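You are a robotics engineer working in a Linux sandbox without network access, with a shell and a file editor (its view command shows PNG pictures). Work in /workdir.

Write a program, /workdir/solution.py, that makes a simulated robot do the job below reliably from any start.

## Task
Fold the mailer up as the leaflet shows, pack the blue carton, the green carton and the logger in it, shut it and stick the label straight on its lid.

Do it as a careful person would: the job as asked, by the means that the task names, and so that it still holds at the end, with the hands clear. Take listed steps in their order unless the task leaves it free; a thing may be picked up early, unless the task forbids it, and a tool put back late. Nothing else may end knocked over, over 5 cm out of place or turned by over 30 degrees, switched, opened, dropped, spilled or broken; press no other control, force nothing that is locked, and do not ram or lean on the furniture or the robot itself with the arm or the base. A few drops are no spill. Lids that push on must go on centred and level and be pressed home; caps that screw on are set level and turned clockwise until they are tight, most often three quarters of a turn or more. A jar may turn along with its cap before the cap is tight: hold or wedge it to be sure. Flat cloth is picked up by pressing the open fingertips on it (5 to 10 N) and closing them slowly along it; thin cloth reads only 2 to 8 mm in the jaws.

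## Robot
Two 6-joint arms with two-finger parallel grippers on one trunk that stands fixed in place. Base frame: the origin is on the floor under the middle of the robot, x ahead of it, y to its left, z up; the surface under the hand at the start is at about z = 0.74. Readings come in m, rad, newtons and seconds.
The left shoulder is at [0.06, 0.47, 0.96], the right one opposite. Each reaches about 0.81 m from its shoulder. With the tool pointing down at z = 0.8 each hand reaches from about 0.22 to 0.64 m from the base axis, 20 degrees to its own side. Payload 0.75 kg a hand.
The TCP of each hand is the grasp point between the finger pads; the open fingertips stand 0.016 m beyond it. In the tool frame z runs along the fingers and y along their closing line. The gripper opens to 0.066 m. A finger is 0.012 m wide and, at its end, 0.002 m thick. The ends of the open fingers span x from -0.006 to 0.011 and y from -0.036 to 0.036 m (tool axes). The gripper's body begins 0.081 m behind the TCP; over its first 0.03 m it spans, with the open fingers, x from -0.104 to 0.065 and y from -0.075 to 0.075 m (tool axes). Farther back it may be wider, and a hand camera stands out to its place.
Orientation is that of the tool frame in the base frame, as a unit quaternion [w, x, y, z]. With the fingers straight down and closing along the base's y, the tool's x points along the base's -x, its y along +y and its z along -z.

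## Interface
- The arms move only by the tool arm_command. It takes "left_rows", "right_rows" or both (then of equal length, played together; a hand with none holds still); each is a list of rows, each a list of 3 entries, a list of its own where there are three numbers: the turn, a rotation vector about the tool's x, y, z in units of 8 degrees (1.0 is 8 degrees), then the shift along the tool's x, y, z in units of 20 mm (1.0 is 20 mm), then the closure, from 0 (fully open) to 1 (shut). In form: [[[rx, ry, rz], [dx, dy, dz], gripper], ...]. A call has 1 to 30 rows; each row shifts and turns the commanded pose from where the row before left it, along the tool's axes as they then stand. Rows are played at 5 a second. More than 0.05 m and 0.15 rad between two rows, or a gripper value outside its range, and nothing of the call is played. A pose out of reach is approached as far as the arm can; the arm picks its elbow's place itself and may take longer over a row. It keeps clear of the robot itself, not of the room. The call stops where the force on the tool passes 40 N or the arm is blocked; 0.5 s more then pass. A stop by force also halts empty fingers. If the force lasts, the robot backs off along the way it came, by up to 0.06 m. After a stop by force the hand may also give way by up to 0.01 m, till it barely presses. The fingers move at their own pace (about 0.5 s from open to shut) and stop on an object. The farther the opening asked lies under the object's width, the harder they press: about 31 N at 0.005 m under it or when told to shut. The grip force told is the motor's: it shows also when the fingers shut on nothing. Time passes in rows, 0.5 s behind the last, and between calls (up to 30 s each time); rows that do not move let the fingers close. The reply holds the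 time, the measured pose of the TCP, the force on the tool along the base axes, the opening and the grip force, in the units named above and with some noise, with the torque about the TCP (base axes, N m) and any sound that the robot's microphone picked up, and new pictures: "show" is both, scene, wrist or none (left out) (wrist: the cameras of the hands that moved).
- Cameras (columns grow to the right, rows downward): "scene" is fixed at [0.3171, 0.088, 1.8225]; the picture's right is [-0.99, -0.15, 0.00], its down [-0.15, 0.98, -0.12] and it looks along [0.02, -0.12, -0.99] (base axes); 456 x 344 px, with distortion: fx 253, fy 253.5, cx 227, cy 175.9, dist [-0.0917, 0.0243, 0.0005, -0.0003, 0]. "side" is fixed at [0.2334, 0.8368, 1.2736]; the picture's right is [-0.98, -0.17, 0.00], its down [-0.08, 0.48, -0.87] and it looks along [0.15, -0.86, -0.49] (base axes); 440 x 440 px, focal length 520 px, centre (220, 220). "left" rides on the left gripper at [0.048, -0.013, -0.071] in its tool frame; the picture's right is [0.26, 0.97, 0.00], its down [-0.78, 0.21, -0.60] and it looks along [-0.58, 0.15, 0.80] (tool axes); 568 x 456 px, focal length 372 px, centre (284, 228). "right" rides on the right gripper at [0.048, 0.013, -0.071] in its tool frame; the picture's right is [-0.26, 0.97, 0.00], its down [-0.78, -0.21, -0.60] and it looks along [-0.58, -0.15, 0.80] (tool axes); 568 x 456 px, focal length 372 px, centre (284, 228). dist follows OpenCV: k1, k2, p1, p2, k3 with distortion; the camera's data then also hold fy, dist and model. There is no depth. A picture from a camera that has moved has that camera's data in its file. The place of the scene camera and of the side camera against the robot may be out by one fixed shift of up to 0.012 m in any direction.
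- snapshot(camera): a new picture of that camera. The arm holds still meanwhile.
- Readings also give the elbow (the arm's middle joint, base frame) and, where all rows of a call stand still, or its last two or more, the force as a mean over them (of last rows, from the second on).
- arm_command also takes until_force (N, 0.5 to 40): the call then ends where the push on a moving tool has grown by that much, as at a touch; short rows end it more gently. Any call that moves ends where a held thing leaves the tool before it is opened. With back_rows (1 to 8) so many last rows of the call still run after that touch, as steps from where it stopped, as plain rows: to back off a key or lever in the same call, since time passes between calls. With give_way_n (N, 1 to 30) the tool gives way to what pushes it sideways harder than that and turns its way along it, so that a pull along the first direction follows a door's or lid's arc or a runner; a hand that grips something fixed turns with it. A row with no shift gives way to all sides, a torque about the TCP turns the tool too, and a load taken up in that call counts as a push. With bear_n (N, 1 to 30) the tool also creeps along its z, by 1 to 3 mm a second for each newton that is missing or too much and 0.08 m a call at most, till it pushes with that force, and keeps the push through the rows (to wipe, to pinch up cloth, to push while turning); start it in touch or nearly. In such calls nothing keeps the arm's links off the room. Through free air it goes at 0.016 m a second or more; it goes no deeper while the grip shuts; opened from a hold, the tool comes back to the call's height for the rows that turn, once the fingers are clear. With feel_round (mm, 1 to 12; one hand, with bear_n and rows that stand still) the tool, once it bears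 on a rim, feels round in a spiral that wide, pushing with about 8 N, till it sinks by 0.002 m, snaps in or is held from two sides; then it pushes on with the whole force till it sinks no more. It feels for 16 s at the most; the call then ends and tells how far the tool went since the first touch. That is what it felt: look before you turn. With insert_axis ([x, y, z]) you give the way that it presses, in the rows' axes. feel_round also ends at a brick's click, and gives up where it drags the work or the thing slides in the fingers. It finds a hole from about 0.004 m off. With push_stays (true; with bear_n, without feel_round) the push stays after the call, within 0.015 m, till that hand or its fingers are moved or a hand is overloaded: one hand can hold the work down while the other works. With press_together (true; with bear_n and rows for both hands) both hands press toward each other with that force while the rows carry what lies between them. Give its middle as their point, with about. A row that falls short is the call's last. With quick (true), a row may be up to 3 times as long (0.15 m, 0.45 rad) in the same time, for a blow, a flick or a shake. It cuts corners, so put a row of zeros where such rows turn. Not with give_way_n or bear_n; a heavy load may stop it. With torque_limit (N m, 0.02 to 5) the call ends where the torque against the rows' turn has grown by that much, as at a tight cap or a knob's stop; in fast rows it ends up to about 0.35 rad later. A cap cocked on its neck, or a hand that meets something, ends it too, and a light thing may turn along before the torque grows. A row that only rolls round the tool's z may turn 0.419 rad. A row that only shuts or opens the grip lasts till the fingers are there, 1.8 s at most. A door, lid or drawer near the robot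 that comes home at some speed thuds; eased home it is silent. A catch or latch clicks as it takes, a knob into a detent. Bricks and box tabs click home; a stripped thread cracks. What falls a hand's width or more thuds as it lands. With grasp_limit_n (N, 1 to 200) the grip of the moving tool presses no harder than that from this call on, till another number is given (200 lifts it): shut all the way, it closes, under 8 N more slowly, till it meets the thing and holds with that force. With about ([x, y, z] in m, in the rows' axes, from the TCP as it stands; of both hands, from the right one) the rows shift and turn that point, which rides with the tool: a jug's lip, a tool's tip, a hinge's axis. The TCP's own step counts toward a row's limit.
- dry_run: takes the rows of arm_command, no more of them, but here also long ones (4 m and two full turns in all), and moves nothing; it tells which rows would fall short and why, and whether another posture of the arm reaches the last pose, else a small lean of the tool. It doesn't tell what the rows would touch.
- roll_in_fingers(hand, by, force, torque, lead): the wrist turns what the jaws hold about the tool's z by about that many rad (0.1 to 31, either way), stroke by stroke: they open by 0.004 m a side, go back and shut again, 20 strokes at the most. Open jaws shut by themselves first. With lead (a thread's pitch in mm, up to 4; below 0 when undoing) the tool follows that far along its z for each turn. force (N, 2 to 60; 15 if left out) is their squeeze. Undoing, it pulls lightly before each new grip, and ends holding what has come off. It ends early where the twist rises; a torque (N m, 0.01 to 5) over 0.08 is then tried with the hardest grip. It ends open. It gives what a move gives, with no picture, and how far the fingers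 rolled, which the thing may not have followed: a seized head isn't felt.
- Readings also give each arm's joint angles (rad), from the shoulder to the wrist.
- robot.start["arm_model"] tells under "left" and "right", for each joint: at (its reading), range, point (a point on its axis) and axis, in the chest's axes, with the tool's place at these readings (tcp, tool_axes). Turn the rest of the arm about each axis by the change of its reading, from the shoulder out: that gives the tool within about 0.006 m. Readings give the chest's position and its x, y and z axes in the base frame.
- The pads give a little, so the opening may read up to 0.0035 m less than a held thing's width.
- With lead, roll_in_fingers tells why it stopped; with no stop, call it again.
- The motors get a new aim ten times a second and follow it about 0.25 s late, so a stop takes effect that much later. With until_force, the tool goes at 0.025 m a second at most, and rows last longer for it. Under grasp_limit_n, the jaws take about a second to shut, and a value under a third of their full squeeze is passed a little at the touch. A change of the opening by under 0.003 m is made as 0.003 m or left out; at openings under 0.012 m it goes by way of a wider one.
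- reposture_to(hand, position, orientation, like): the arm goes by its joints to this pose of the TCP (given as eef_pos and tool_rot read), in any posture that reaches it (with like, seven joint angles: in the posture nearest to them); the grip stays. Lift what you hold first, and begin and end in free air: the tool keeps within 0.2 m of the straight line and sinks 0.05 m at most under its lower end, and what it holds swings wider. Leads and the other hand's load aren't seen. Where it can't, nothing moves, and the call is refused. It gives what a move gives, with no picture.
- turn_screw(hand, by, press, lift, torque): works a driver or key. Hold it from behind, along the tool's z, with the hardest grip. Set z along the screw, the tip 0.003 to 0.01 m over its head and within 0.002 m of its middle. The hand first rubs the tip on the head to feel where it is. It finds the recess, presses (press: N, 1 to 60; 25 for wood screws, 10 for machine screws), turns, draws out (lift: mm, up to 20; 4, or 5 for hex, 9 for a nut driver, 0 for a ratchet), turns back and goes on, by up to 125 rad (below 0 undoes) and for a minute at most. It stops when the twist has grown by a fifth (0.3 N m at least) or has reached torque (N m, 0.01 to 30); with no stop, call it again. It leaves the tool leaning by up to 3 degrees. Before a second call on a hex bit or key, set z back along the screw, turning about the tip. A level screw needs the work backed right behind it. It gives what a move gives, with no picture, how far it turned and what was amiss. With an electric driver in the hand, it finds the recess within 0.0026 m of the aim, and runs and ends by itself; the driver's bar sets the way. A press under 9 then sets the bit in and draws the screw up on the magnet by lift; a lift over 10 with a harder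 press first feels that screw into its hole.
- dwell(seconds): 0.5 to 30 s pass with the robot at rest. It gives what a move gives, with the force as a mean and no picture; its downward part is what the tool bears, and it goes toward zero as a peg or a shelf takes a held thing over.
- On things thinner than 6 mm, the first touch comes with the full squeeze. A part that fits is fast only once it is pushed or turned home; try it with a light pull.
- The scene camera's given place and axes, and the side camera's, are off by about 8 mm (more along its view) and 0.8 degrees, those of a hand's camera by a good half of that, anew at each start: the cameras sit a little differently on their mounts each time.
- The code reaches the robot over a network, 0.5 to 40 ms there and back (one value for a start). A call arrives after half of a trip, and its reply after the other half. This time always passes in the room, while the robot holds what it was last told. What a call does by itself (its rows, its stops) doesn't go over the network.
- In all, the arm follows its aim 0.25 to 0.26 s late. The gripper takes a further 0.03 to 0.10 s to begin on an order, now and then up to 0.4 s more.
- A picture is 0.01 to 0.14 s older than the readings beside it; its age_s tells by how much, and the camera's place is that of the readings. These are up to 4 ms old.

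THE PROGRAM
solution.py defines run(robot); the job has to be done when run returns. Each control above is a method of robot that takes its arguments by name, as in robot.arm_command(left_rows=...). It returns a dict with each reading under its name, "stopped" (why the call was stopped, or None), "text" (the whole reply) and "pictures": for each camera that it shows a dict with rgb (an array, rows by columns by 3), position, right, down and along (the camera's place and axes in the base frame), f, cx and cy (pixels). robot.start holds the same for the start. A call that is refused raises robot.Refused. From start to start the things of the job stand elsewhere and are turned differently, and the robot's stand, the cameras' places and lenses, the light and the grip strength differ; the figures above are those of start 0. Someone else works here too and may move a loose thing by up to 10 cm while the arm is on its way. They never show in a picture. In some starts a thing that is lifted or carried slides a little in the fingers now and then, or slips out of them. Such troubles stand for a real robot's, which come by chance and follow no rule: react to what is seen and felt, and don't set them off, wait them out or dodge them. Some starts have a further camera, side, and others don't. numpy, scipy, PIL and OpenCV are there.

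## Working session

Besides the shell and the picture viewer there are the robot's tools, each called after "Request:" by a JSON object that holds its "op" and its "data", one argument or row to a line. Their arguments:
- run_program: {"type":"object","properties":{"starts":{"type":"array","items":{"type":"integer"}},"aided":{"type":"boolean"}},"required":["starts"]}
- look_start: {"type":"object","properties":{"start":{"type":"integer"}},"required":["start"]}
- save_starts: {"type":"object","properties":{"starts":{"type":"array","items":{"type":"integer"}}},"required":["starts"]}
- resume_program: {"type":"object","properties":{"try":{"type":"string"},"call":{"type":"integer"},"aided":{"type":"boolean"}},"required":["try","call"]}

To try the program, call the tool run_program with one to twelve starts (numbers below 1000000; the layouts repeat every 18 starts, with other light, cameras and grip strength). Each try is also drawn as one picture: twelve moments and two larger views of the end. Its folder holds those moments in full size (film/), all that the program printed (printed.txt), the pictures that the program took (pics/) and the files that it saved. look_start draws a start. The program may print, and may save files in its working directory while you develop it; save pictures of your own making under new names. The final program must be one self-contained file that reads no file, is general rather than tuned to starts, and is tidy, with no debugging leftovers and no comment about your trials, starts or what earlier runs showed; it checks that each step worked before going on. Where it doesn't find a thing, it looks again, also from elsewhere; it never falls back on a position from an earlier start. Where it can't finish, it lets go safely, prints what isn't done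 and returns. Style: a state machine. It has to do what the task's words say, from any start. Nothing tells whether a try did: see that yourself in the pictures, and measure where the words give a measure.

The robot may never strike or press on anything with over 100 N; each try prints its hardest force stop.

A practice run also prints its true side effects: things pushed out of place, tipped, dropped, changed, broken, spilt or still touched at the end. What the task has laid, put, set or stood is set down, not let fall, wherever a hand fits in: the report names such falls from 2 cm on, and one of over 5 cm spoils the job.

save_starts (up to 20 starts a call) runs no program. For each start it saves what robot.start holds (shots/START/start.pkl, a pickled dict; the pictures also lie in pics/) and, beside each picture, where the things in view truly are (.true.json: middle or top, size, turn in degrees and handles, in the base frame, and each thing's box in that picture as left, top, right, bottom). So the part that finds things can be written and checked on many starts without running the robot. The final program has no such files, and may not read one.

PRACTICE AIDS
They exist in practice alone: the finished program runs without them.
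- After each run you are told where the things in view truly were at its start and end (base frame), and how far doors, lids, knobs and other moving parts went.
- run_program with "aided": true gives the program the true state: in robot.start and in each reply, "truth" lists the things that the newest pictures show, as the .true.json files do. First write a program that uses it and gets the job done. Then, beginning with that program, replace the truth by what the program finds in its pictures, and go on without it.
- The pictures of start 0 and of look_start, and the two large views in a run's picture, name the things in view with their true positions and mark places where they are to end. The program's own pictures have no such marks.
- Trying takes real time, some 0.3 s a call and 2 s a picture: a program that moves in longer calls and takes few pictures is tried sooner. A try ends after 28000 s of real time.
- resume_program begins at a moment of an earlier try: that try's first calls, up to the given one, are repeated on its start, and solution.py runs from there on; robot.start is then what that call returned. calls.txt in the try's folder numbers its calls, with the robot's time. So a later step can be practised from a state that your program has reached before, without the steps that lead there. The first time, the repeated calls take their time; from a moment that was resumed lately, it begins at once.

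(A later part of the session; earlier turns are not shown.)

Request:
{"op": "run_program", "data": {
  "starts": [54,55,56,57,58,59,60,61,62,63,64,65],
  "aided": true
}}

```text
start 54: the program ran to its end; ended at 1203 s after 683 calls; force stops 0; side effects: none; picture: runs/074_start54/film.png
truly, at the start (base frame, m): mailer middle [0.334, -0.028, 0.741], turned -114.0 degrees; blue carton middle [0.273, 0.338, 0.763], turned 86.0 degrees; mailer inside top [0.338, -0.03, 0.743], turned -114.0 degrees; green carton middle [0.347, 0.332, 0.758], turned 86.0 degrees; logger middle [0.419, 0.327, 0.757], turned 86.0 degrees; label middle [0.395, -0.325, 0.815], turned -70.0 degrees; mailer left inner wall middle [0.409, 0.14, 0.741], turned to 0.0 degrees (shut 90.0, open 0.0); sample board middle [0.347, 0.332, 0.744], turned 86.0 degrees; mailer left wall top middle [0.397, 0.113, 0.741], turned to 0.0 degrees (shut 90.0, open 0.0); mailer left front ear middle [0.308, 0.11, 0.741], turned to -0.0 degrees (shut 90.0, open 0.0); mailer left outer wall middle [0.384, 0.084, 0.741], turned to -0.0 degrees (shut 90.0, open 0.0); mailer front wall middle [0.26, 0.005, 0.741], turned to 0.0 degrees (shut 90.0, open 0.0); mailer right front ear middle [0.213, -0.101, 0.741], turned to -0.0 degrees (shut 90.0, open 0.0); mailer right outer wall middle [0.283, -0.141, 0.741], turned to -0.0 degrees (shut 90.0, open 0.0); mailer back wall middle [0.408, -0.062, 0.741], turned to -0.0 degrees (shut 90.0, open 0.0); mailer right wall top middle [0.271, -0.169, 0.741], turned to 0.0 degrees (shut 90.0, open 0.0)
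truly, at the end (base frame, m): mailer middle [0.402, 0.07, 0.741], turned -72.0 degrees; blue carton middle [0.384, 0.125, 0.758], turned 19.0 degrees; mailer inside top [0.406, 0.071, 0.743], turned -72.0 degrees; green carton middle [0.418, 0.024, 0.753], turned 19.0 degrees; logger middle [0.401, 0.071, 0.752], turned 19.0 degrees; label middle [0.412, 0.051, 0.797], turned -72.0 degrees; mailer left wall top middle [0.373, 0.158, 0.797], turned to 80.2 degrees (shut 90.0, open 0.0); mailer left front ear middle [0.344, 0.148, 0.768], turned to 89.5 degrees (shut 90.0, open 0.0); mailer left outer wall middle [0.372, 0.161, 0.769], turned to 89.6 degrees (shut 90.0, open 0.0); mailer left lid wing middle [0.376, 0.15, 0.774], turned to 88.9 degrees (shut 90.0, open 0.0); mailer left inner wall middle [0.374, 0.154, 0.771], turned to 99.0 degrees (shut 90.0, open 0.0); sample board middle [0.347, 0.332, 0.744], turned 86.0 degrees; mailer left back ear middle [0.402, 0.167, 0.767], turned to 89.5 degrees (shut 90.0, open 0.0); mailer front wall middle [0.351, 0.052, 0.769], turned to 89.3 degrees (shut 90.0, open 0.0); mailer tuck flap middle [0.354, 0.053, 0.768], turned to 88.1 degrees (shut 90.0, open 0.0); mailer lid middle [0.403, 0.07, 0.794], turned to 91.4 degrees (shut 90.0, open 0.0)
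truly, parts that move: mailer left inner wall turns from 90 (shut) to 0 (open) degrees: 0 at the start, 0 to 110.3 on the way, 99 at the end; mailer left wall top turns from 90 (shut) to 0 (open) degrees: 0 at the start, -4.9 to 98.3 on the way, 80.2 at the end; mailer left front ear turns from 90 (shut) to 0 (open) degrees: -0 at the start, -0 to 137.9 on the way, 89.5 at the end; mailer left outer wall turns from 90 (shut) to 0 (open) degrees: -0 at the start, -1.6 to 90.5 on the way, 89.6 at the end; mailer front wall turns from 90 (shut) to 0 (open) degrees: 0 at the start, 0 to 129 on the way, 89.3 at the end; mailer right front ear turns from 90 (shut) to 0 (open) degrees: -0 at the start, -0 to 135.8 on the way, 89.5 at the end; mailer right outer wall turns from 90 (shut) to 0 (open) degrees: -0 at the start, -0.2 to 90.4 on the way, 89.6 at the end; mailer back wall turns from 90 (shut) to 0 (open) degrees: -0 at the start, -0.1 to 91.3 on the way, 91.1 at the end
  label seen at [  3.4 -22.   55.2] true [  3.6 -21.5  57. ] -0 [0.795, 0.798]
undone [] calls 683 real 1948 s

start 55: the program ran to its end; ended at 1179 s after 662 calls; force stops 0; side effects: none; picture: runs/074_start55/film.png
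truly, at the start (base frame, m): mailer middle [0.327, 0.029, 0.741], turned -128.0 degrees; blue carton middle [0.304, 0.342, 0.763], turned 98.0 degrees; mailer inside top [0.33, 0.026, 0.743], turned -128.0 degrees; green carton middle [0.378, 0.353, 0.758], turned 98.0 degrees; logger middle [0.449, 0.364, 0.757], turned 98.0 degrees; label middle [0.306, -0.38, 0.815], turned -72.0 degrees; mailer back wall middle [0.391, -0.022, 0.741], turned to -0.0 degrees (shut 90.0, open 0.0); mailer right back ear middle [0.317, -0.112, 0.741], turned to 0.0 degrees (shut 90.0, open 0.0); mailer right outer wall middle [0.25, -0.068, 0.741], turned to -0.0 degrees (shut 90.0, open 0.0); sample board middle [0.378, 0.353, 0.744], turned 98.0 degrees; mailer lid middle [0.453, -0.072, 0.741], turned to -0.0 degrees (shut 90.0, open 0.0); mailer right lid wing middle [0.389, -0.154, 0.741], turned to 0.0 degrees (shut 90.0, open 0.0); mailer right wall top middle [0.231, -0.092, 0.741], turned to 0.0 degrees (shut 90.0, open 0.0); mailer front wall middle [0.263, 0.079, 0.741], turned to 0.0 degrees (shut 90.0, open 0.0); mailer right inner wall middle [0.212, -0.116, 0.741], turned to 0.0 degrees (shut 90.0, open 0.0); mailer right front ear middle [0.192, -0.012, 0.741], turned to -0.0 degrees (shut 90.0, open 0.0)
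truly, at the end (base frame, m): mailer middle [0.395, 0.08, 0.741], turned -68.0 degrees; blue carton middle [0.376, 0.133, 0.758], turned 21.0 degrees; mailer inside top [0.399, 0.082, 0.743], turned -68.0 degrees; green carton middle [0.416, 0.034, 0.753], turned 23.0 degrees; logger middle [0.397, 0.08, 0.752], turned 22.0 degrees; label middle [0.405, 0.063, 0.797], turned -68.0 degrees; mailer left wall top middle [0.36, 0.166, 0.797], turned to 85.2 degrees (shut 90.0, open 0.0); mailer left front ear middle [0.332, 0.155, 0.768], turned to 89.5 degrees (shut 90.0, open 0.0); mailer left outer wall middle [0.359, 0.169, 0.769], turned to 89.5 degrees (shut 90.0, open 0.0); mailer left lid wing middle [0.364, 0.159, 0.774], turned to 88.9 degrees (shut 90.0, open 0.0); mailer left inner wall middle [0.362, 0.163, 0.77], turned to 94.0 degrees (shut 90.0, open 0.0); label feeder middle [0.342, -0.368, 0.777], turned -72.0 degrees; mailer left back ear middle [0.388, 0.177, 0.767], turned to 89.5 degrees (shut 90.0, open 0.0); mailer front wall middle [0.345, 0.06, 0.769], turned to 89.4 degrees (shut 90.0, open 0.0); mailer tuck flap middle [0.347, 0.061, 0.768], turned to 88.0 degrees (shut 90.0, open 0.0); mailer lid middle [0.396, 0.08, 0.794], turned to 91.5 degrees (shut 90.0, open 0.0)
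truly, parts that move: mailer back wall turns from 90 (shut) to 0 (open) degrees: -0 at the start, -0.1 to 91 on the way, 91 at the end; mailer right back ear turns from 90 (shut) to 0 (open) degrees: 0 at the start, -1.2 to 135.3 on the way, 89.5 at the end; mailer right outer wall turns from 90 (shut) to 0 (open) degrees: -0 at the start, -1.6 to 90.5 on the way, 89.5 at the end; mailer lid turns from 90 (shut) to 0 (open) degrees: -0 at the start, -23.5 to 91.5 on the way, 91.5 at the end; mailer right lid wing turns from 90 (shut) to 0 (open) degrees: 0 at the start, -6 to 145.5 on the way, 88.9 at the end; mailer right wall top turns from 90 (shut) to 0 (open) degrees: 0 at the start, -4.9 to 98.7 on the way, 85.4 at the end; mailer front wall turns from 90 (shut) to 0 (open) degrees: 0 at the start, 0 to 130.3 on the way, 89.4 at the end; mailer right inner wall turns from 90 (shut) to 0 (open) degrees: 0 at the start, 0 to 110.4 on the way, 93.8 at the end
  label seen at [  2.2 -20.5  57.3] true [  3. -20.  57.] 0 [0.795, 0.798]
undone [] calls 662 real 1927 s

start 56: the program ran to its end; ended at 1201 s after 656 calls; force stops 0; side effects: none; picture: runs/074_start56/film.png
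truly, at the start (base frame, m): mailer middle [0.353, 0.07, 0.741], turned -92.0 degrees; blue carton middle [0.359, 0.452, 0.763], turned 73.0 degrees; mailer inside top [0.357, 0.069, 0.743], turned -92.0 degrees; green carton middle [0.431, 0.429, 0.758], turned 73.0 degrees; logger middle [0.499, 0.408, 0.757], turned 73.0 degrees; label middle [0.416, -0.32, 0.815], turned -66.0 degrees; mailer right front ear middle [0.268, -0.043, 0.741], turned to -0.0 degrees (shut 90.0, open 0.0); mailer front wall middle [0.272, 0.073, 0.741], turned to 0.0 degrees (shut 90.0, open 0.0); mailer right outer wall middle [0.348, -0.054, 0.741], turned to -0.0 degrees (shut 90.0, open 0.0); mailer right wall top middle [0.347, -0.085, 0.741], turned to 0.0 degrees (shut 90.0, open 0.0); mailer right inner wall middle [0.346, -0.115, 0.741], turned to 0.0 degrees (shut 90.0, open 0.0); mailer right back ear middle [0.429, -0.05, 0.741], turned to 0.0 degrees (shut 90.0, open 0.0); mailer back wall middle [0.435, 0.066, 0.741], turned to -0.0 degrees (shut 90.0, open 0.0); mailer left front ear middle [0.278, 0.189, 0.741], turned to -0.0 degrees (shut 90.0, open 0.0); mailer left outer wall middle [0.358, 0.193, 0.741], turned to -0.0 degrees (shut 90.0, open 0.0); sample board middle [0.431, 0.429, 0.744], turned 73.0 degrees
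truly, at the end (base frame, m): mailer middle [0.4, 0.068, 0.741], turned -70.0 degrees; blue carton middle [0.383, 0.122, 0.758], turned 19.0 degrees; mailer inside top [0.404, 0.07, 0.743], turned -70.0 degrees; green carton middle [0.415, 0.02, 0.753], turned 19.0 degrees; logger middle [0.402, 0.068, 0.752], turned 19.0 degrees; label middle [0.41, 0.048, 0.797], turned -71.0 degrees; mailer left wall top middle [0.369, 0.156, 0.797], turned to 89.7 degrees (shut 90.0, open 0.0); mailer left front ear middle [0.34, 0.145, 0.768], turned to 89.5 degrees (shut 90.0, open 0.0); mailer left outer wall middle [0.367, 0.159, 0.769], turned to 89.5 degrees (shut 90.0, open 0.0); mailer left lid wing middle [0.372, 0.149, 0.774], turned to 88.9 degrees (shut 90.0, open 0.0); mailer left inner wall middle [0.37, 0.152, 0.77], turned to 89.5 degrees (shut 90.0, open 0.0); mailer left back ear middle [0.397, 0.166, 0.767], turned to 89.5 degrees (shut 90.0, open 0.0); mailer front wall middle [0.349, 0.05, 0.769], turned to 89.3 degrees (shut 90.0, open 0.0); mailer tuck flap middle [0.352, 0.051, 0.768], turned to 88.0 degrees (shut 90.0, open 0.0); mailer lid middle [0.4, 0.069, 0.794], turned to 91.5 degrees (shut 90.0, open 0.0); label feeder middle [0.451, -0.304, 0.777], turned -66.0 degrees
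truly, parts that move: mailer right front ear turns from 90 (shut) to 0 (open) degrees: -0 at the start, -0 to 139.2 on the way, 89.5 at the end; mailer front wall turns from 90 (shut) to 0 (open) degrees: 0 at the start, 0 to 131.5 on the way, 89.3 at the end; mailer right outer wall turns from 90 (shut) to 0 (open) degrees: -0 at the start, -1.7 to 90.5 on the way, 89.5 at the end; mailer right wall top turns from 90 (shut) to 0 (open) degrees: 0 at the start, -5 to 98.3 on the way, 87.4 at the end; mailer right inner wall turns from 90 (shut) to 0 (open) degrees: 0 at the start, 0 to 112.2 on the way, 91.8 at the end; mailer right back ear turns from 90 (shut) to 0 (open) degrees: 0 at the start, -1.5 to 132 on the way, 89.5 at the end; mailer back wall turns from 90 (shut) to 0 (open) degrees: -0 at the start, -0.1 to 91.4 on the way, 91.1 at the end; mailer left front ear turns from 90 (shut) to 0 (open) degrees: -0 at the start, -0 to 136.8 on the way, 89.5 at the end
  label seen at [  4.  -23.   56.2] true [  3.  -23.6  57. ] -1 [0.795, 0.798]
undone [] calls 656 real 2042 s

start 57: the program ran to its end; ended at 839 s after 435 calls; force stops 1, the hardest at 40 N; side effects: none; picture: runs/074_start57/film.png
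truly, at the start (base frame, m): mailer middle [0.365, -0.014, 0.741], turned -116.0 degrees; blue carton middle [0.33, 0.344, 0.763], turned 72.0 degrees; mailer inside top [0.368, -0.016, 0.743], turned -116.0 degrees; green carton middle [0.401, 0.321, 0.758], turned 72.0 degrees; logger middle [0.469, 0.298, 0.757], turned 72.0 degrees; label middle [0.451, -0.387, 0.815], turned -75.0 degrees; mailer right outer wall middle [0.31, -0.125, 0.741], turned to -0.0 degrees (shut 90.0, open 0.0); sample board middle [0.401, 0.321, 0.744], turned 72.0 degrees; mailer right wall top middle [0.296, -0.153, 0.741], turned to 0.0 degrees (shut 90.0, open 0.0); mailer right back ear middle [0.385, -0.154, 0.741], turned to 0.0 degrees (shut 90.0, open 0.0); mailer left inner wall middle [0.447, 0.151, 0.741], turned to 0.0 degrees (shut 90.0, open 0.0); mailer left front ear middle [0.345, 0.125, 0.741], turned to -0.0 degrees (shut 90.0, open 0.0); mailer right front ear middle [0.241, -0.083, 0.741], turned to -0.0 degrees (shut 90.0, open 0.0); mailer left wall top middle [0.434, 0.124, 0.741], turned to 0.0 degrees (shut 90.0, open 0.0); mailer back wall middle [0.438, -0.051, 0.741], turned to -0.0 degrees (shut 90.0, open 0.0); mailer right inner wall middle [0.282, -0.18, 0.741], turned to 0.0 degrees (shut 90.0, open 0.0)
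truly, at the end (base frame, m): mailer middle [0.352, -0.006, 0.794], turned -97.0 degrees; blue carton middle [0.33, 0.344, 0.763], turned 72.0 degrees; mailer inside top [0.355, -0.007, 0.79], turned -97.0 degrees; green carton middle [0.401, 0.321, 0.758], turned 72.0 degrees; logger middle [0.469, 0.298, 0.757], turned 72.0 degrees; label middle [0.451, -0.387, 0.815], turned -75.0 degrees; mailer right front ear middle [0.36, -0.106, 0.839], turned to 77.7 degrees (shut 90.0, open 0.0); mailer right outer wall middle [0.357, -0.123, 0.799], turned to 45.6 degrees (shut 90.0, open 0.0); mailer right wall top middle [0.375, -0.147, 0.804], turned to 0.3 degrees (shut 90.0, open 0.0); mailer right inner wall middle [0.398, -0.165, 0.811], turned to 15.3 degrees (shut 90.0, open 0.0); mailer left front ear middle [0.385, 0.086, 0.839], turned to 80.8 degrees (shut 90.0, open 0.0); mailer left outer wall middle [0.387, 0.103, 0.799], turned to 52.4 degrees (shut 90.0, open 0.0); mailer front wall middle [0.362, -0.008, 0.86], turned to 74.1 degrees (shut 90.0, open 0.0); mailer left wall top middle [0.413, 0.116, 0.806], turned to 43.8 degrees (shut 90.0, open 0.0); mailer right back ear middle [0.379, -0.109, 0.765], turned to 76.1 degrees (shut 90.0, open 0.0); mailer left inner wall middle [0.42, 0.088, 0.808], turned to 68.4 degrees (shut 90.0, open 0.0)
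truly, parts that move: mailer right outer wall turns from 90 (shut) to 0 (open) degrees: -0 at the start, -0.2 to 85.6 on the way, 45.6 at the end; mailer right wall top turns from 90 (shut) to 0 (open) degrees: 0 at the start, 0 to 8.2 on the way, 0.3 at the end; mailer right back ear turns from 90 (shut) to 0 (open) degrees: 0 at the start, -1.3 to 131.8 on the way, 76.1 at the end; mailer left inner wall turns from 90 (shut) to 0 (open) degrees: 0 at the start, 0 to 122.6 on the way, 68.4 at the end; mailer left front ear turns from 90 (shut) to 0 (open) degrees: -0 at the start, -0 to 139.1 on the way, 80.8 at the end; mailer right front ear turns from 90 (shut) to 0 (open) degrees: -0 at the start, -0 to 136.8 on the way, 77.7 at the end; mailer left wall top turns from 90 (shut) to 0 (open) degrees: 0 at the start, -5.1 to 90.3 on the way, 43.8 at the end; mailer back wall turns from 90 (shut) to 0 (open) degrees: -0 at the start, -0.2 to 89 on the way, 83.2 at the end
could not roll the left inner wall in: the mailer does not look as it should
undone ['roll the left inner wall in'] calls 435 real 1384 s

start 58: the program ran to its end; ended at 1195 s after 676 calls; force stops 1, the hardest at 40 N; side effects: none; picture: runs/074_start58/film.png
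truly, at the start (base frame, m): mailer middle [0.324, -0.04, 0.741], turned -126.0 degrees; blue carton middle [0.389, 0.283, 0.763], turned -174.0 degrees; mailer inside top [0.328, -0.042, 0.743], turned -126.0 degrees; green carton middle [0.381, 0.357, 0.758], turned -174.0 degrees; logger middle [0.373, 0.429, 0.757], turned -174.0 degrees; label middle [0.337, -0.311, 0.815], turned -104.0 degrees; mailer front wall middle [0.258, 0.008, 0.741], turned to 0.0 degrees (shut 90.0, open 0.0); mailer right outer wall middle [0.252, -0.14, 0.741], turned to -0.0 degrees (shut 90.0, open 0.0); mailer right front ear middle [0.192, -0.087, 0.741], turned to -0.0 degrees (shut 90.0, open 0.0); mailer back wall middle [0.391, -0.087, 0.741], turned to -0.0 degrees (shut 90.0, open 0.0); mailer right wall top middle [0.234, -0.165, 0.741], turned to 0.0 degrees (shut 90.0, open 0.0); mailer left front ear middle [0.327, 0.101, 0.741], turned to -0.0 degrees (shut 90.0, open 0.0); mailer left outer wall middle [0.396, 0.061, 0.741], turned to -0.0 degrees (shut 90.0, open 0.0); mailer right back ear middle [0.322, -0.181, 0.741], turned to 0.0 degrees (shut 90.0, open 0.0); sample board middle [0.381, 0.357, 0.744], turned -174.0 degrees; mailer right inner wall middle [0.217, -0.19, 0.741], turned to 0.0 degrees (shut 90.0, open 0.0)
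truly, at the end (base frame, m): mailer middle [0.403, 0.071, 0.741], turned -71.0 degrees; blue carton middle [0.387, 0.124, 0.758], turned -161.0 degrees; mailer inside top [0.406, 0.073, 0.743], turned -71.0 degrees; green carton middle [0.421, 0.024, 0.753], turned 19.0 degrees; logger middle [0.405, 0.071, 0.752], turned 19.0 degrees; label middle [0.414, 0.051, 0.797], turned -71.0 degrees; mailer left wall top middle [0.372, 0.159, 0.797], turned to 85.1 degrees (shut 90.0, open 0.0); mailer left front ear middle [0.343, 0.148, 0.768], turned to 89.5 degrees (shut 90.0, open 0.0); mailer left outer wall middle [0.371, 0.162, 0.769], turned to 89.5 degrees (shut 90.0, open 0.0); mailer left lid wing middle [0.375, 0.151, 0.774], turned to 88.9 degrees (shut 90.0, open 0.0); mailer left inner wall middle [0.373, 0.155, 0.77], turned to 94.1 degrees (shut 90.0, open 0.0); label feeder middle [0.374, -0.32, 0.777], turned -104.0 degrees; mailer left back ear middle [0.4, 0.168, 0.767], turned to 89.5 degrees (shut 90.0, open 0.0); mailer front wall middle [0.351, 0.053, 0.769], turned to 89.3 degrees (shut 90.0, open 0.0); mailer tuck flap middle [0.354, 0.054, 0.768], turned to 88.0 degrees (shut 90.0, open 0.0); mailer lid middle [0.403, 0.071, 0.794], turned to 91.5 degrees (shut 90.0, open 0.0)
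truly, parts that move: mailer front wall turns from 90 (shut) to 0 (open) degrees: 0 at the start, 0 to 129.1 on the way, 89.3 at the end; mailer right outer wall turns from 90 (shut) to 0 (open) degrees: -0 at the start, -0.2 to 90.5 on the way, 89.5 at the end; mailer right front ear turns from 90 (shut) to 0 (open) degrees: -0 at the start, -0 to 138.6 on the way, 89.5 at the end; mailer back wall turns from 90 (shut) to 0 (open) degrees: -0 at the start, -0.1 to 91.3 on the way, 91 at the end; mailer right wall top turns from 90 (shut) to 0 (open) degrees: 0 at the start, 0 to 98.7 on the way, 85.7 at the end; mailer left front ear turns from 90 (shut) to 0 (open) degrees: -0 at the start, -0 to 138.5 on the way, 89.5 at the end; mailer left outer wall turns from 90 (shut) to 0 (open) degrees: -0 at the start, -1.7 to 90.5 on the way, 89.5 at the end; mailer right back ear turns from 90 (shut) to 0 (open) degrees: 0 at the start, -1.1 to 135.1 on the way, 89.5 at the end
  label seen at [  4.1 -23.   56.7] true [  4.7 -22.9  57. ] -0 [0.795, 0.798]
undone [] calls 676 real 2078 s

start 59: the program ran to its end; ended at 848 s after 452 calls; force stops 1, the hardest at 43 N; side effects: none; picture: runs/074_start59/film.png
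truly, at the start (base frame, m): mailer middle [0.283, 0.015, 0.741], turned -90.0 degrees; blue carton middle [0.377, 0.322, 0.763], turned -94.0 degrees; mailer inside top [0.287, 0.015, 0.743], turned -90.0 degrees; green carton middle [0.303, 0.328, 0.758], turned -94.0 degrees; logger middle [0.231, 0.334, 0.757], turned -94.0 degrees; label middle [0.35, -0.379, 0.815], turned -61.0 degrees; mailer right back ear middle [0.363, -0.101, 0.741], turned to 0.0 degrees (shut 90.0, open 0.0); sample board middle [0.303, 0.328, 0.744], turned -94.0 degrees; mailer right outer wall middle [0.283, -0.109, 0.741], turned to -0.0 degrees (shut 90.0, open 0.0); mailer back wall middle [0.364, 0.015, 0.741], turned to -0.0 degrees (shut 90.0, open 0.0); mailer right lid wing middle [0.445, -0.089, 0.741], turned to 0.0 degrees (shut 90.0, open 0.0); mailer right wall top middle [0.283, -0.14, 0.741], turned to 0.0 degrees (shut 90.0, open 0.0); mailer lid middle [0.444, 0.016, 0.741], turned to -0.0 degrees (shut 90.0, open 0.0); mailer right inner wall middle [0.284, -0.17, 0.741], turned to 0.0 degrees (shut 90.0, open 0.0); mailer right front ear middle [0.203, -0.102, 0.741], turned to -0.0 degrees (shut 90.0, open 0.0); mailer left inner wall middle [0.282, 0.199, 0.741], turned to 0.0 degrees (shut 90.0, open 0.0)
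truly, at the end (base frame, m): mailer middle [0.434, 0.062, 0.741], turned -106.0 degrees; blue carton middle [0.377, 0.322, 0.763], turned -94.0 degrees; mailer inside top [0.438, 0.061, 0.743], turned -106.0 degrees; green carton middle [0.303, 0.328, 0.758], turned -94.0 degrees; logger middle [0.231, 0.334, 0.757], turned -94.0 degrees; label middle [0.35, -0.379, 0.815], turned -61.0 degrees; sample board middle [0.303, 0.328, 0.744], turned -94.0 degrees; mailer right inner wall middle [0.39, -0.092, 0.802], turned to 15.5 degrees (shut 90.0, open 0.0); label feeder middle [0.383, -0.361, 0.777], turned -61.0 degrees; mailer front wall middle [0.376, 0.079, 0.768], turned to 76.6 degrees (shut 90.0, open 0.0); mailer left front ear middle [0.425, 0.165, 0.772], turned to 80.6 degrees (shut 90.0, open 0.0); mailer right wall top middle [0.395, -0.074, 0.778], turned to 0.6 degrees (shut 90.0, open 0.0); mailer left inner wall middle [0.463, 0.162, 0.798], turned to 68.3 degrees (shut 90.0, open 0.0); mailer right front ear middle [0.371, -0.021, 0.772], turned to 78.8 degrees (shut 90.0, open 0.0); mailer left wall top middle [0.47, 0.187, 0.788], turned to 46.0 degrees (shut 90.0, open 0.0); mailer right outer wall middle [0.402, -0.051, 0.759], turned to 38.2 degrees (shut 90.0, open 0.0)
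truly, parts that move: mailer right back ear turns from 90 (shut) to 0 (open) degrees: 0 at the start, -1.4 to 136 on the way, 79.7 at the end; mailer right outer wall turns from 90 (shut) to 0 (open) degrees: -0 at the start, -0.2 to 85.1 on the way, 38.2 at the end; mailer back wall turns from 90 (shut) to 0 (open) degrees: -0 at the start, -0.1 to 91.9 on the way, 79.8 at the end; mailer right lid wing turns from 90 (shut) to 0 (open) degrees: 0 at the start, -7.7 to 0.6 on the way, -1.4 at the end; mailer right wall top turns from 90 (shut) to 0 (open) degrees: 0 at the start, 0 to 7.8 on the way, 0.6 at the end; mailer lid turns from 90 (shut) to 0 (open) degrees: -0 at the start, -2.3 to 9.4 on the way, -1 at the end; mailer right inner wall turns from 90 (shut) to 0 (open) degrees: 0 at the start, 0 to 35.7 on the way, 15.5 at the end; mailer right front ear turns from 90 (shut) to 0 (open) degrees: -0 at the start, -0 to 137.2 on the way, 78.8 at the end
could not roll the left inner wall in: it did not work in 4 attempts
undone ['roll the left inner wall in'] calls 452 real 1413 s

start 60: the program ran to its end; ended at 1189 s after 657 calls; force stops 0; side effects: none; picture: runs/074_start60/film.png
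truly, at the start (base frame, m): mailer middle [0.331, 0.072, 0.741], turned -90.0 degrees; blue carton middle [0.397, 0.484, 0.763], turned 32.0 degrees; mailer inside top [0.335, 0.072, 0.743], turned -90.0 degrees; green carton middle [0.436, 0.421, 0.758], turned 32.0 degrees; logger middle [0.474, 0.359, 0.757], turned 32.0 degrees; label middle [0.39, -0.273, 0.815], turned -80.0 degrees; sample board middle [0.436, 0.421, 0.744], turned 32.0 degrees; mailer right front ear middle [0.25, -0.044, 0.741], turned to -0.0 degrees (shut 90.0, open 0.0); mailer front wall middle [0.249, 0.072, 0.741], turned to -0.0 degrees (shut 90.0, open 0.0); mailer right outer wall middle [0.33, -0.052, 0.741], turned to -0.0 degrees (shut 90.0, open 0.0); mailer right wall top middle [0.33, -0.083, 0.741], turned to 0.0 degrees (shut 90.0, open 0.0); mailer right inner wall middle [0.33, -0.113, 0.741], turned to 0.0 degrees (shut 90.0, open 0.0); mailer right back ear middle [0.41, -0.045, 0.741], turned to 0.0 degrees (shut 90.0, open 0.0); mailer back wall middle [0.412, 0.071, 0.741], turned to -0.0 degrees (shut 90.0, open 0.0); mailer left front ear middle [0.251, 0.188, 0.741], turned to -0.0 degrees (shut 90.0, open 0.0); mailer left outer wall middle [0.331, 0.195, 0.741], turned to -0.0 degrees (shut 90.0, open 0.0)
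truly, at the end (base frame, m): mailer middle [0.4, 0.072, 0.741], turned -71.0 degrees; blue carton middle [0.383, 0.127, 0.758], turned -162.0 degrees; mailer inside top [0.404, 0.073, 0.743], turned -71.0 degrees; green carton middle [0.418, 0.023, 0.753], turned 19.0 degrees; logger middle [0.402, 0.072, 0.752], turned 19.0 degrees; label middle [0.409, 0.053, 0.797], turned -72.0 degrees; mailer left wall top middle [0.37, 0.16, 0.797], turned to 84.6 degrees (shut 90.0, open 0.0); mailer left front ear middle [0.341, 0.15, 0.768], turned to 89.5 degrees (shut 90.0, open 0.0); mailer left outer wall middle [0.369, 0.163, 0.769], turned to 89.5 degrees (shut 90.0, open 0.0); mailer left lid wing middle [0.373, 0.153, 0.774], turned to 88.9 degrees (shut 90.0, open 0.0); mailer left inner wall middle [0.371, 0.156, 0.77], turned to 94.6 degrees (shut 90.0, open 0.0); mailer left back ear middle [0.398, 0.169, 0.767], turned to 89.5 degrees (shut 90.0, open 0.0); mailer front wall middle [0.349, 0.054, 0.769], turned to 89.3 degrees (shut 90.0, open 0.0); mailer tuck flap middle [0.352, 0.055, 0.768], turned to 88.0 degrees (shut 90.0, open 0.0); label feeder middle [0.427, -0.266, 0.777], turned -80.0 degrees; mailer lid middle [0.401, 0.072, 0.794], turned to 91.5 degrees (shut 90.0, open 0.0)
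truly, parts that move: mailer right front ear turns from 90 (shut) to 0 (open) degrees: -0 at the start, -0 to 139.9 on the way, 89.5 at the end; mailer front wall turns from 90 (shut) to 0 (open) degrees: -0 at the start, -0 to 130.6 on the way, 89.3 at the end; mailer right outer wall turns from 90 (shut) to 0 (open) degrees: -0 at the start, -1.6 to 90.5 on the way, 89.5 at the end; mailer right wall top turns from 90 (shut) to 0 (open) degrees: 0 at the start, -5.2 to 98.7 on the way, 93.5 at the end; mailer right inner wall turns from 90 (shut) to 0 (open) degrees: 0 at the start, 0 to 111.9 on the way, 85.8 at the end; mailer right back ear turns from 90 (shut) to 0 (open) degrees: 0 at the start, -1.7 to 134.1 on the way, 89.5 at the end; mailer back wall turns from 90 (shut) to 0 (open) degrees: -0 at the start, -0.1 to 91.3 on the way, 91 at the end; mailer left front ear turns from 90 (shut) to 0 (open) degrees: -0 at the start, -0 to 136.8 on the way, 89.5 at the end
  label seen at [  2.3 -21.8  56.8] true [  1.9 -21.8  57. ] -1 [0.795, 0.798]
undone [] calls 657 real 1917 s

start 61: the program ran to its end; ended at 1146 s after 637 calls; force stops 0; side effects: none; picture: runs/074_start61/film.png
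truly, at the start (base frame, m): mailer middle [0.339, -0.003, 0.741], turned -82.0 degrees; blue carton middle [0.424, 0.422, 0.763], turned -21.0 degrees; mailer inside top [0.343, -0.003, 0.743], turned -82.0 degrees; green carton middle [0.397, 0.352, 0.758], turned -21.0 degrees; logger middle [0.372, 0.285, 0.757], turned -21.0 degrees; label middle [0.378, -0.356, 0.815], turned -75.0 degrees; mailer front wall middle [0.258, -0.015, 0.741], turned to 0.0 degrees (shut 90.0, open 0.0); mailer right front ear middle [0.276, -0.13, 0.741], turned to -0.0 degrees (shut 90.0, open 0.0); sample board middle [0.397, 0.352, 0.744], turned -21.0 degrees; mailer right outer wall middle [0.356, -0.125, 0.741], turned to -0.0 degrees (shut 90.0, open 0.0); mailer left front ear middle [0.242, 0.1, 0.741], turned to -0.0 degrees (shut 90.0, open 0.0); mailer back wall middle [0.419, 0.009, 0.741], turned to -0.0 degrees (shut 90.0, open 0.0); mailer right wall top middle [0.361, -0.156, 0.741], turned to 0.0 degrees (shut 90.0, open 0.0); mailer left outer wall middle [0.321, 0.119, 0.741], turned to -0.0 degrees (shut 90.0, open 0.0); mailer right back ear middle [0.435, -0.106, 0.741], turned to 0.0 degrees (shut 90.0, open 0.0); mailer right inner wall middle [0.365, -0.186, 0.741], turned to 0.0 degrees (shut 90.0, open 0.0)
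truly, at the end (base frame, m): mailer middle [0.393, 0.067, 0.741], turned -68.0 degrees; blue carton middle [0.376, 0.118, 0.758], turned -160.0 degrees; mailer inside top [0.397, 0.069, 0.743], turned -68.0 degrees; green carton middle [0.414, 0.019, 0.753], turned -158.0 degrees; logger middle [0.396, 0.065, 0.752], turned -158.0 degrees; label middle [0.403, 0.048, 0.797], turned -69.0 degrees; mailer left wall top middle [0.359, 0.153, 0.797], turned to 83.6 degrees (shut 90.0, open 0.0); mailer left front ear middle [0.331, 0.142, 0.768], turned to 89.5 degrees (shut 90.0, open 0.0); mailer left outer wall middle [0.358, 0.156, 0.769], turned to 89.5 degrees (shut 90.0, open 0.0); mailer left lid wing middle [0.363, 0.146, 0.774], turned to 88.9 degrees (shut 90.0, open 0.0); mailer left inner wall middle [0.361, 0.15, 0.77], turned to 95.6 degrees (shut 90.0, open 0.0); mailer left back ear middle [0.387, 0.164, 0.767], turned to 89.5 degrees (shut 90.0, open 0.0); mailer front wall middle [0.343, 0.047, 0.769], turned to 89.3 degrees (shut 90.0, open 0.0); mailer tuck flap middle [0.346, 0.048, 0.768], turned to 88.0 degrees (shut 90.0, open 0.0); mailer lid middle [0.394, 0.067, 0.794], turned to 91.5 degrees (shut 90.0, open 0.0); label feeder middle [0.414, -0.346, 0.777], turned -75.0 degrees
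truly, parts that move: mailer front wall turns from 90 (shut) to 0 (open) degrees: 0 at the start, 0 to 130.8 on the way, 89.3 at the end; mailer right front ear turns from 90 (shut) to 0 (open) degrees: -0 at the start, -0 to 138.4 on the way, 89.5 at the end; mailer right outer wall turns from 90 (shut) to 0 (open) degrees: -0 at the start, -0.2 to 90.5 on the way, 89.5 at the end; mailer left front ear turns from 90 (shut) to 0 (open) degrees: -0 at the start, -0 to 140.2 on the way, 89.5 at the end; mailer back wall turns from 90 (shut) to 0 (open) degrees: -0 at the start, -0.1 to 91.8 on the way, 91 at the end; mailer right wall top turns from 90 (shut) to 0 (open) degrees: 0 at the start, 0 to 98.6 on the way, 83.7 at the end; mailer left outer wall turns from 90 (shut) to 0 (open) degrees: -0 at the start, -1.7 to 90.5 on the way, 89.5 at the end; mailer right back ear turns from 90 (shut) to 0 (open) degrees: 0 at the start, -1.1 to 133.9 on the way, 89.5 at the end
  label seen at [  2.5 -22.   56.7] true [  2.1 -22.2  57. ] -1 [0.795, 0.798]
undone [] calls 637 real 1869 s

start 62: the program ran to its end; ended at 1181 s after 679 calls; force stops 0; side effects: none; picture: runs/074_start62/film.png
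truly, at the start (base frame, m): mailer middle [0.273, 0.053, 0.741], turned -121.0 degrees; blue carton middle [0.412, 0.4, 0.763], turned -69.0 degrees; mailer inside top [0.277, 0.051, 0.743], turned -121.0 degrees; green carton middle [0.342, 0.373, 0.758], turned -69.0 degrees; logger middle [0.275, 0.347, 0.757], turned -69.0 degrees; label middle [0.293, -0.31, 0.815], turned -89.0 degrees; mailer back wall middle [0.343, 0.01, 0.741], turned to -0.0 degrees (shut 90.0, open 0.0); mailer front wall middle [0.204, 0.095, 0.741], turned to 0.0 degrees (shut 90.0, open 0.0); mailer right outer wall middle [0.209, -0.053, 0.741], turned to -0.0 degrees (shut 90.0, open 0.0); mailer right back ear middle [0.282, -0.088, 0.741], turned to 0.0 degrees (shut 90.0, open 0.0); mailer left outer wall middle [0.337, 0.158, 0.741], turned to -0.0 degrees (shut 90.0, open 0.0); mailer left back ear middle [0.402, 0.11, 0.741], turned to 0.0 degrees (shut 90.0, open 0.0); mailer right wall top middle [0.193, -0.079, 0.741], turned to 0.0 degrees (shut 90.0, open 0.0); mailer lid middle [0.412, -0.031, 0.741], turned to -0.0 degrees (shut 90.0, open 0.0); mailer left front ear middle [0.265, 0.193, 0.741], turned to -0.0 degrees (shut 90.0, open 0.0); mailer left wall top middle [0.353, 0.185, 0.741], turned to 0.0 degrees (shut 90.0, open 0.0)
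truly, at the end (base frame, m): mailer middle [0.401, 0.073, 0.741], turned -70.0 degrees; blue carton middle [0.384, 0.126, 0.758], turned -162.0 degrees; mailer inside top [0.404, 0.074, 0.743], turned -70.0 degrees; green carton middle [0.418, 0.023, 0.753], turned -159.0 degrees; logger middle [0.402, 0.071, 0.752], turned -160.0 degrees; label middle [0.355, -0.053, 0.74], turned -134.0 degrees; label feeder middle [0.331, -0.309, 0.777], turned -89.0 degrees; mailer left wall top middle [0.369, 0.16, 0.797], turned to 86.9 degrees (shut 90.0, open 0.0); mailer left front ear middle [0.34, 0.149, 0.768], turned to 89.5 degrees (shut 90.0, open 0.0); mailer left outer wall middle [0.368, 0.163, 0.769], turned to 89.5 degrees (shut 90.0, open 0.0); mailer left lid wing middle [0.372, 0.153, 0.774], turned to 88.9 degrees (shut 90.0, open 0.0); mailer left inner wall middle [0.37, 0.156, 0.77], turned to 92.4 degrees (shut 90.0, open 0.0); mailer left back ear middle [0.397, 0.17, 0.767], turned to 89.5 degrees (shut 90.0, open 0.0); sample board middle [0.342, 0.373, 0.744], turned -69.0 degrees; mailer front wall middle [0.35, 0.054, 0.769], turned to 89.3 degrees (shut 90.0, open 0.0); mailer tuck flap middle [0.352, 0.055, 0.768], turned to 88.1 degrees (shut 90.0, open 0.0)
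truly, parts that move: mailer back wall turns from 90 (shut) to 0 (open) degrees: -0 at the start, -0 to 91.3 on the way, 91.1 at the end; mailer front wall turns from 90 (shut) to 0 (open) degrees: 0 at the start, 0 to 130.8 on the way, 89.3 at the end; mailer right outer wall turns from 90 (shut) to 0 (open) degrees: -0 at the start, -0.2 to 90.5 on the way, 89.5 at the end; mailer right back ear turns from 90 (shut) to 0 (open) degrees: 0 at the start, -1.1 to 136.6 on the way, 89.5 at the end; mailer left outer wall turns from 90 (shut) to 0 (open) degrees: -0 at the start, -1.5 to 90.5 on the way, 89.5 at the end; mailer left back ear turns from 90 (shut) to 0 (open) degrees: 0 at the start, -0.9 to 133.8 on the way, 89.5 at the end; mailer right wall top turns from 90 (shut) to 0 (open) degrees: 0 at the start, 0 to 98.5 on the way, 84.8 at the end; mailer lid turns from 90 (shut) to 0 (open) degrees: -0 at the start, -23.4 to 91.4 on the way, 91.4 at the end
could not stick the label on: the label is nowhere to be seen
undone ['stick the label on'] calls 679 real 2067 s

start 63: the program ran to its end; ended at 1148 s after 641 calls; force stops 0; side effects: none; picture: runs/074_start63/film.png
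truly, at the start (base frame, m): mailer middle [0.372, 0.025, 0.741], turned -102.0 degrees; blue carton middle [0.514, 0.404, 0.763], turned -105.0 degrees; mailer inside top [0.376, 0.024, 0.743], turned -102.0 degrees; green carton middle [0.442, 0.423, 0.758], turned -105.0 degrees; logger middle [0.372, 0.442, 0.757], turned -105.0 degrees; label middle [0.361, -0.253, 0.815], turned -118.0 degrees; mailer front wall middle [0.293, 0.042, 0.741], turned to 0.0 degrees (shut 90.0, open 0.0); mailer right front ear middle [0.27, -0.072, 0.741], turned to -0.0 degrees (shut 90.0, open 0.0); mailer right outer wall middle [0.347, -0.096, 0.741], turned to -0.0 degrees (shut 90.0, open 0.0); mailer right wall top middle [0.34, -0.126, 0.741], turned to 0.0 degrees (shut 90.0, open 0.0); mailer left front ear middle [0.318, 0.155, 0.741], turned to -0.0 degrees (shut 90.0, open 0.0); mailer back wall middle [0.452, 0.008, 0.741], turned to -0.0 degrees (shut 90.0, open 0.0); mailer right inner wall middle [0.334, -0.155, 0.741], turned to 0.0 degrees (shut 90.0, open 0.0); mailer left outer wall middle [0.398, 0.146, 0.741], turned to -0.0 degrees (shut 90.0, open 0.0); mailer right back ear middle [0.427, -0.105, 0.741], turned to 0.0 degrees (shut 90.0, open 0.0); sample board middle [0.442, 0.423, 0.744], turned -105.0 degrees
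truly, at the end (base frame, m): mailer middle [0.401, 0.068, 0.741], turned -71.0 degrees; blue carton middle [0.384, 0.12, 0.758], turned -161.0 degrees; mailer inside top [0.404, 0.07, 0.743], turned -71.0 degrees; green carton middle [0.417, 0.019, 0.753], turned -161.0 degrees; logger middle [0.402, 0.067, 0.752], turned -162.0 degrees; label middle [0.408, 0.05, 0.797], turned -72.0 degrees; mailer left wall top middle [0.371, 0.156, 0.797], turned to 80.8 degrees (shut 90.0, open 0.0); mailer left front ear middle [0.342, 0.146, 0.768], turned to 89.5 degrees (shut 90.0, open 0.0); mailer left outer wall middle [0.37, 0.159, 0.769], turned to 89.6 degrees (shut 90.0, open 0.0); mailer left lid wing middle [0.374, 0.149, 0.774], turned to 88.9 degrees (shut 90.0, open 0.0); mailer left inner wall middle [0.372, 0.153, 0.771], turned to 98.4 degrees (shut 90.0, open 0.0); label feeder middle [0.395, -0.271, 0.777], turned -118.0 degrees; mailer left back ear middle [0.4, 0.166, 0.767], turned to 89.5 degrees (shut 90.0, open 0.0); mailer front wall middle [0.349, 0.051, 0.769], turned to 89.3 degrees (shut 90.0, open 0.0); mailer tuck flap middle [0.352, 0.052, 0.768], turned to 88.0 degrees (shut 90.0, open 0.0); mailer lid middle [0.401, 0.069, 0.794], turned to 91.5 degrees (shut 90.0, open 0.0)
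truly, parts that move: mailer front wall turns from 90 (shut) to 0 (open) degrees: 0 at the start, 0 to 129.1 on the way, 89.3 at the end; mailer right front ear turns from 90 (shut) to 0 (open) degrees: -0 at the start, -0 to 138 on the way, 89.5 at the end; mailer right outer wall turns from 90 (shut) to 0 (open) degrees: -0 at the start, -0.2 to 90.5 on the way, 89.5 at the end; mailer right wall top turns from 90 (shut) to 0 (open) degrees: 0 at the start, 0 to 98.7 on the way, 86.4 at the end; mailer left front ear turns from 90 (shut) to 0 (open) degrees: -0 at the start, -0 to 139.8 on the way, 89.5 at the end; mailer back wall turns from 90 (shut) to 0 (open) degrees: -0 at the start, -0.1 to 91.3 on the way, 91 at the end; mailer right inner wall turns from 90 (shut) to 0 (open) degrees: 0 at the start, 0 to 111.4 on the way, 92.8 at the end; mailer left outer wall turns from 90 (shut) to 0 (open) degrees: -0 at the start, -1.6 to 90.5 on the way, 89.6 at the end
  label seen at [  1.6 -20.   56. ] true [  1.9 -19.5  57. ] -0 [0.795, 0.798]
undone [] calls 641 real 2000 s

start 64: the program ran to its end; ended at 454 s after 269 calls; force stops 2, the hardest at 40 N; side effects: none; picture: runs/074_start64/film.png
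truly, at the start (base frame, m): mailer middle [0.258, 0.022, 0.741], turned -75.0 degrees; blue carton middle [0.256, 0.35, 0.763], turned 116.0 degrees; mailer inside top [0.262, 0.023, 0.743], turned -75.0 degrees; green carton middle [0.324, 0.382, 0.758], turned 116.0 degrees; logger middle [0.389, 0.413, 0.757], turned 116.0 degrees; label middle [0.335, -0.298, 0.815], turned -75.0 degrees; mailer back wall middle [0.337, 0.044, 0.741], turned to -0.0 degrees (shut 90.0, open 0.0); mailer right outer wall middle [0.29, -0.097, 0.741], turned to -0.0 degrees (shut 90.0, open 0.0); mailer right back ear middle [0.366, -0.069, 0.741], turned to 0.0 degrees (shut 90.0, open 0.0); mailer front wall middle [0.18, 0.001, 0.741], turned to 0.0 degrees (shut 90.0, open 0.0); mailer right wall top middle [0.299, -0.127, 0.741], turned to 0.0 degrees (shut 90.0, open 0.0); mailer right front ear middle [0.211, -0.111, 0.741], turned to -0.0 degrees (shut 90.0, open 0.0); mailer lid middle [0.414, 0.064, 0.741], turned to -0.0 degrees (shut 90.0, open 0.0); sample board middle [0.324, 0.382, 0.744], turned 116.0 degrees; mailer left outer wall middle [0.226, 0.141, 0.741], turned to -0.0 degrees (shut 90.0, open 0.0); mailer left back ear middle [0.305, 0.155, 0.741], turned to 0.0 degrees (shut 90.0, open 0.0)
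truly, at the end (base frame, m): mailer middle [0.393, 0.05, 0.742], turned -47.0 degrees; blue carton middle [0.256, 0.35, 0.763], turned 116.0 degrees; mailer inside top [0.396, 0.052, 0.743], turned -47.0 degrees; green carton middle [0.324, 0.382, 0.758], turned 116.0 degrees; logger middle [0.389, 0.413, 0.757], turned 116.0 degrees; label middle [0.335, -0.298, 0.815], turned -75.0 degrees; mailer left inner wall middle [0.269, 0.185, 0.749], turned to 14.8 degrees (shut 90.0, open 0.0); mailer left front ear middle [0.269, 0.093, 0.766], turned to 0.2 degrees (shut 90.0, open 0.0); mailer left wall top middle [0.289, 0.163, 0.742], turned to 0.4 degrees (shut 90.0, open 0.0); mailer left outer wall middle [0.31, 0.14, 0.742], turned to 0.0 degrees (shut 90.0, open 0.0); label feeder middle [0.372, -0.288, 0.777], turned -75.0 degrees; sample board middle [0.324, 0.382, 0.744], turned 116.0 degrees; mailer left back ear middle [0.374, 0.189, 0.742], turned to 0.5 degrees (shut 90.0, open 0.0); mailer front wall middle [0.347, 0.007, 0.767], turned to 70.9 degrees (shut 90.0, open 0.0); mailer left lid wing middle [0.442, 0.236, 0.742], turned to 0.3 degrees (shut 90.0, open 0.0); mailer right front ear middle [0.426, -0.078, 0.766], turned to 0.2 degrees (shut 90.0, open 0.0)
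truly, parts that move: mailer back wall turns from 90 (shut) to 0 (open) degrees: -0 at the start, -0.1 to 0.1 on the way, -0.1 at the end; mailer right outer wall turns from 90 (shut) to 0 (open) degrees: -0 at the start, -0.2 to 0.4 on the way, 0.1 at the end; mailer right back ear turns from 90 (shut) to 0 (open) degrees: 0 at the start, 0 to 0.9 on the way, 0.8 at the end; mailer front wall turns from 90 (shut) to 0 (open) degrees: 0 at the start, 0 to 123.4 on the way, 70.9 at the end; mailer right wall top turns from 90 (shut) to 0 (open) degrees: 0 at the start, 0 to 6.9 on the way, 0.4 at the end; mailer right front ear turns from 90 (shut) to 0 (open) degrees: -0 at the start, -0 to 0.3 on the way, 0.2 at the end; mailer lid turns from 90 (shut) to 0 (open) degrees: -0 at the start, -0.1 to 0.2 on the way, 0 at the end; mailer left outer wall turns from 90 (shut) to 0 (open) degrees: -0 at the start, -0.2 to 0.3 on the way, 0 at the end
could not pry the tuck flap: it did not work in 5 attempts
undone ['pry the tuck flap'] calls 269 real 766 s

start 65: the program ran to its end; ended at 892 s after 469 calls; force stops 3, the hardest at 40 N; side effects: none; picture: runs/074_start65/film.png
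truly, at the start (base frame, m): mailer middle [0.32, -0.01, 0.741], turned -107.0 degrees; blue carton middle [0.381, 0.427, 0.763], turned -19.0 degrees; mailer inside top [0.324, -0.011, 0.743], turned -107.0 degrees; green carton middle [0.357, 0.357, 0.758], turned -19.0 degrees; logger middle [0.333, 0.289, 0.757], turned -19.0 degrees; label middle [0.404, -0.356, 0.815], turned -81.0 degrees; mailer left inner wall middle [0.374, 0.167, 0.741], turned to 0.0 degrees (shut 90.0, open 0.0); mailer left wall top middle [0.365, 0.138, 0.741], turned to 0.0 degrees (shut 90.0, open 0.0); sample board middle [0.357, 0.357, 0.744], turned -19.0 degrees; mailer left outer wall middle [0.356, 0.108, 0.741], turned to -0.0 degrees (shut 90.0, open 0.0); mailer left front ear middle [0.277, 0.125, 0.741], turned to -0.0 degrees (shut 90.0, open 0.0); mailer front wall middle [0.242, 0.014, 0.741], turned to 0.0 degrees (shut 90.0, open 0.0); mailer left back ear middle [0.43, 0.078, 0.741], turned to 0.0 degrees (shut 90.0, open 0.0); mailer right outer wall middle [0.284, -0.128, 0.741], turned to -0.0 degrees (shut 90.0, open 0.0); mailer back wall middle [0.398, -0.034, 0.741], turned to -0.0 degrees (shut 90.0, open 0.0); mailer right front ear middle [0.209, -0.097, 0.741], turned to -0.0 degrees (shut 90.0, open 0.0)
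truly, at the end (base frame, m): mailer middle [0.387, 0.009, 0.794], turned -104.0 degrees; blue carton middle [0.381, 0.427, 0.763], turned -19.0 degrees; mailer inside top [0.39, 0.008, 0.79], turned -104.0 degrees; green carton middle [0.357, 0.357, 0.758], turned -19.0 degrees; logger middle [0.333, 0.289, 0.757], turned -19.0 degrees; label middle [0.404, -0.356, 0.815], turned -81.0 degrees; mailer right front ear middle [0.384, -0.091, 0.841], turned to 77.7 degrees (shut 90.0, open 0.0); mailer right wall top middle [0.395, -0.133, 0.805], turned to 0.5 degrees (shut 90.0, open 0.0); mailer right outer wall middle [0.379, -0.107, 0.799], turned to 47.1 degrees (shut 90.0, open 0.0); mailer right inner wall middle [0.416, -0.153, 0.811], turned to 14.5 degrees (shut 90.0, open 0.0); mailer left front ear middle [0.431, 0.098, 0.841], turned to 77.8 degrees (shut 90.0, open 0.0); sample board middle [0.357, 0.357, 0.744], turned -19.0 degrees; mailer front wall middle [0.396, 0.007, 0.861], turned to 71.8 degrees (shut 90.0, open 0.0); mailer left outer wall middle [0.435, 0.113, 0.799], turned to 52.0 degrees (shut 90.0, open 0.0); mailer right back ear middle [0.402, -0.095, 0.765], turned to 77.8 degrees (shut 90.0, open 0.0); mailer left wall top middle [0.463, 0.124, 0.806], turned to 37.2 degrees (shut 90.0, open 0.0)
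truly, parts that move: mailer left inner wall turns from 90 (shut) to 0 (open) degrees: 0 at the start, 0 to 123.6 on the way, 71 at the end; mailer left wall top turns from 90 (shut) to 0 (open) degrees: 0 at the start, -4.9 to 87.4 on the way, 37.2 at the end; mailer left outer wall turns from 90 (shut) to 0 (open) degrees: -0 at the start, -1.6 to 90.6 on the way, 52 at the end; mailer left front ear turns from 90 (shut) to 0 (open) degrees: -0 at the start, -0 to 135.5 on the way, 77.8 at the end; mailer front wall turns from 90 (shut) to 0 (open) degrees: 0 at the start, 0 to 123.1 on the way, 71.8 at the end; mailer left back ear turns from 90 (shut) to 0 (open) degrees: 0 at the start, -1.7 to 132.7 on the way, 77.1 at the end; mailer right outer wall turns from 90 (shut) to 0 (open) degrees: -0 at the start, -0.2 to 86 on the way, 47.1 at the end; mailer back wall turns from 90 (shut) to 0 (open) degrees: -0 at the start, -0.1 to 88.3 on the way, 83.9 at the end
could not roll the left inner wall in: the mailer does not look as it should
undone ['roll the left inner wall in'] calls 469 real 1449 s
```

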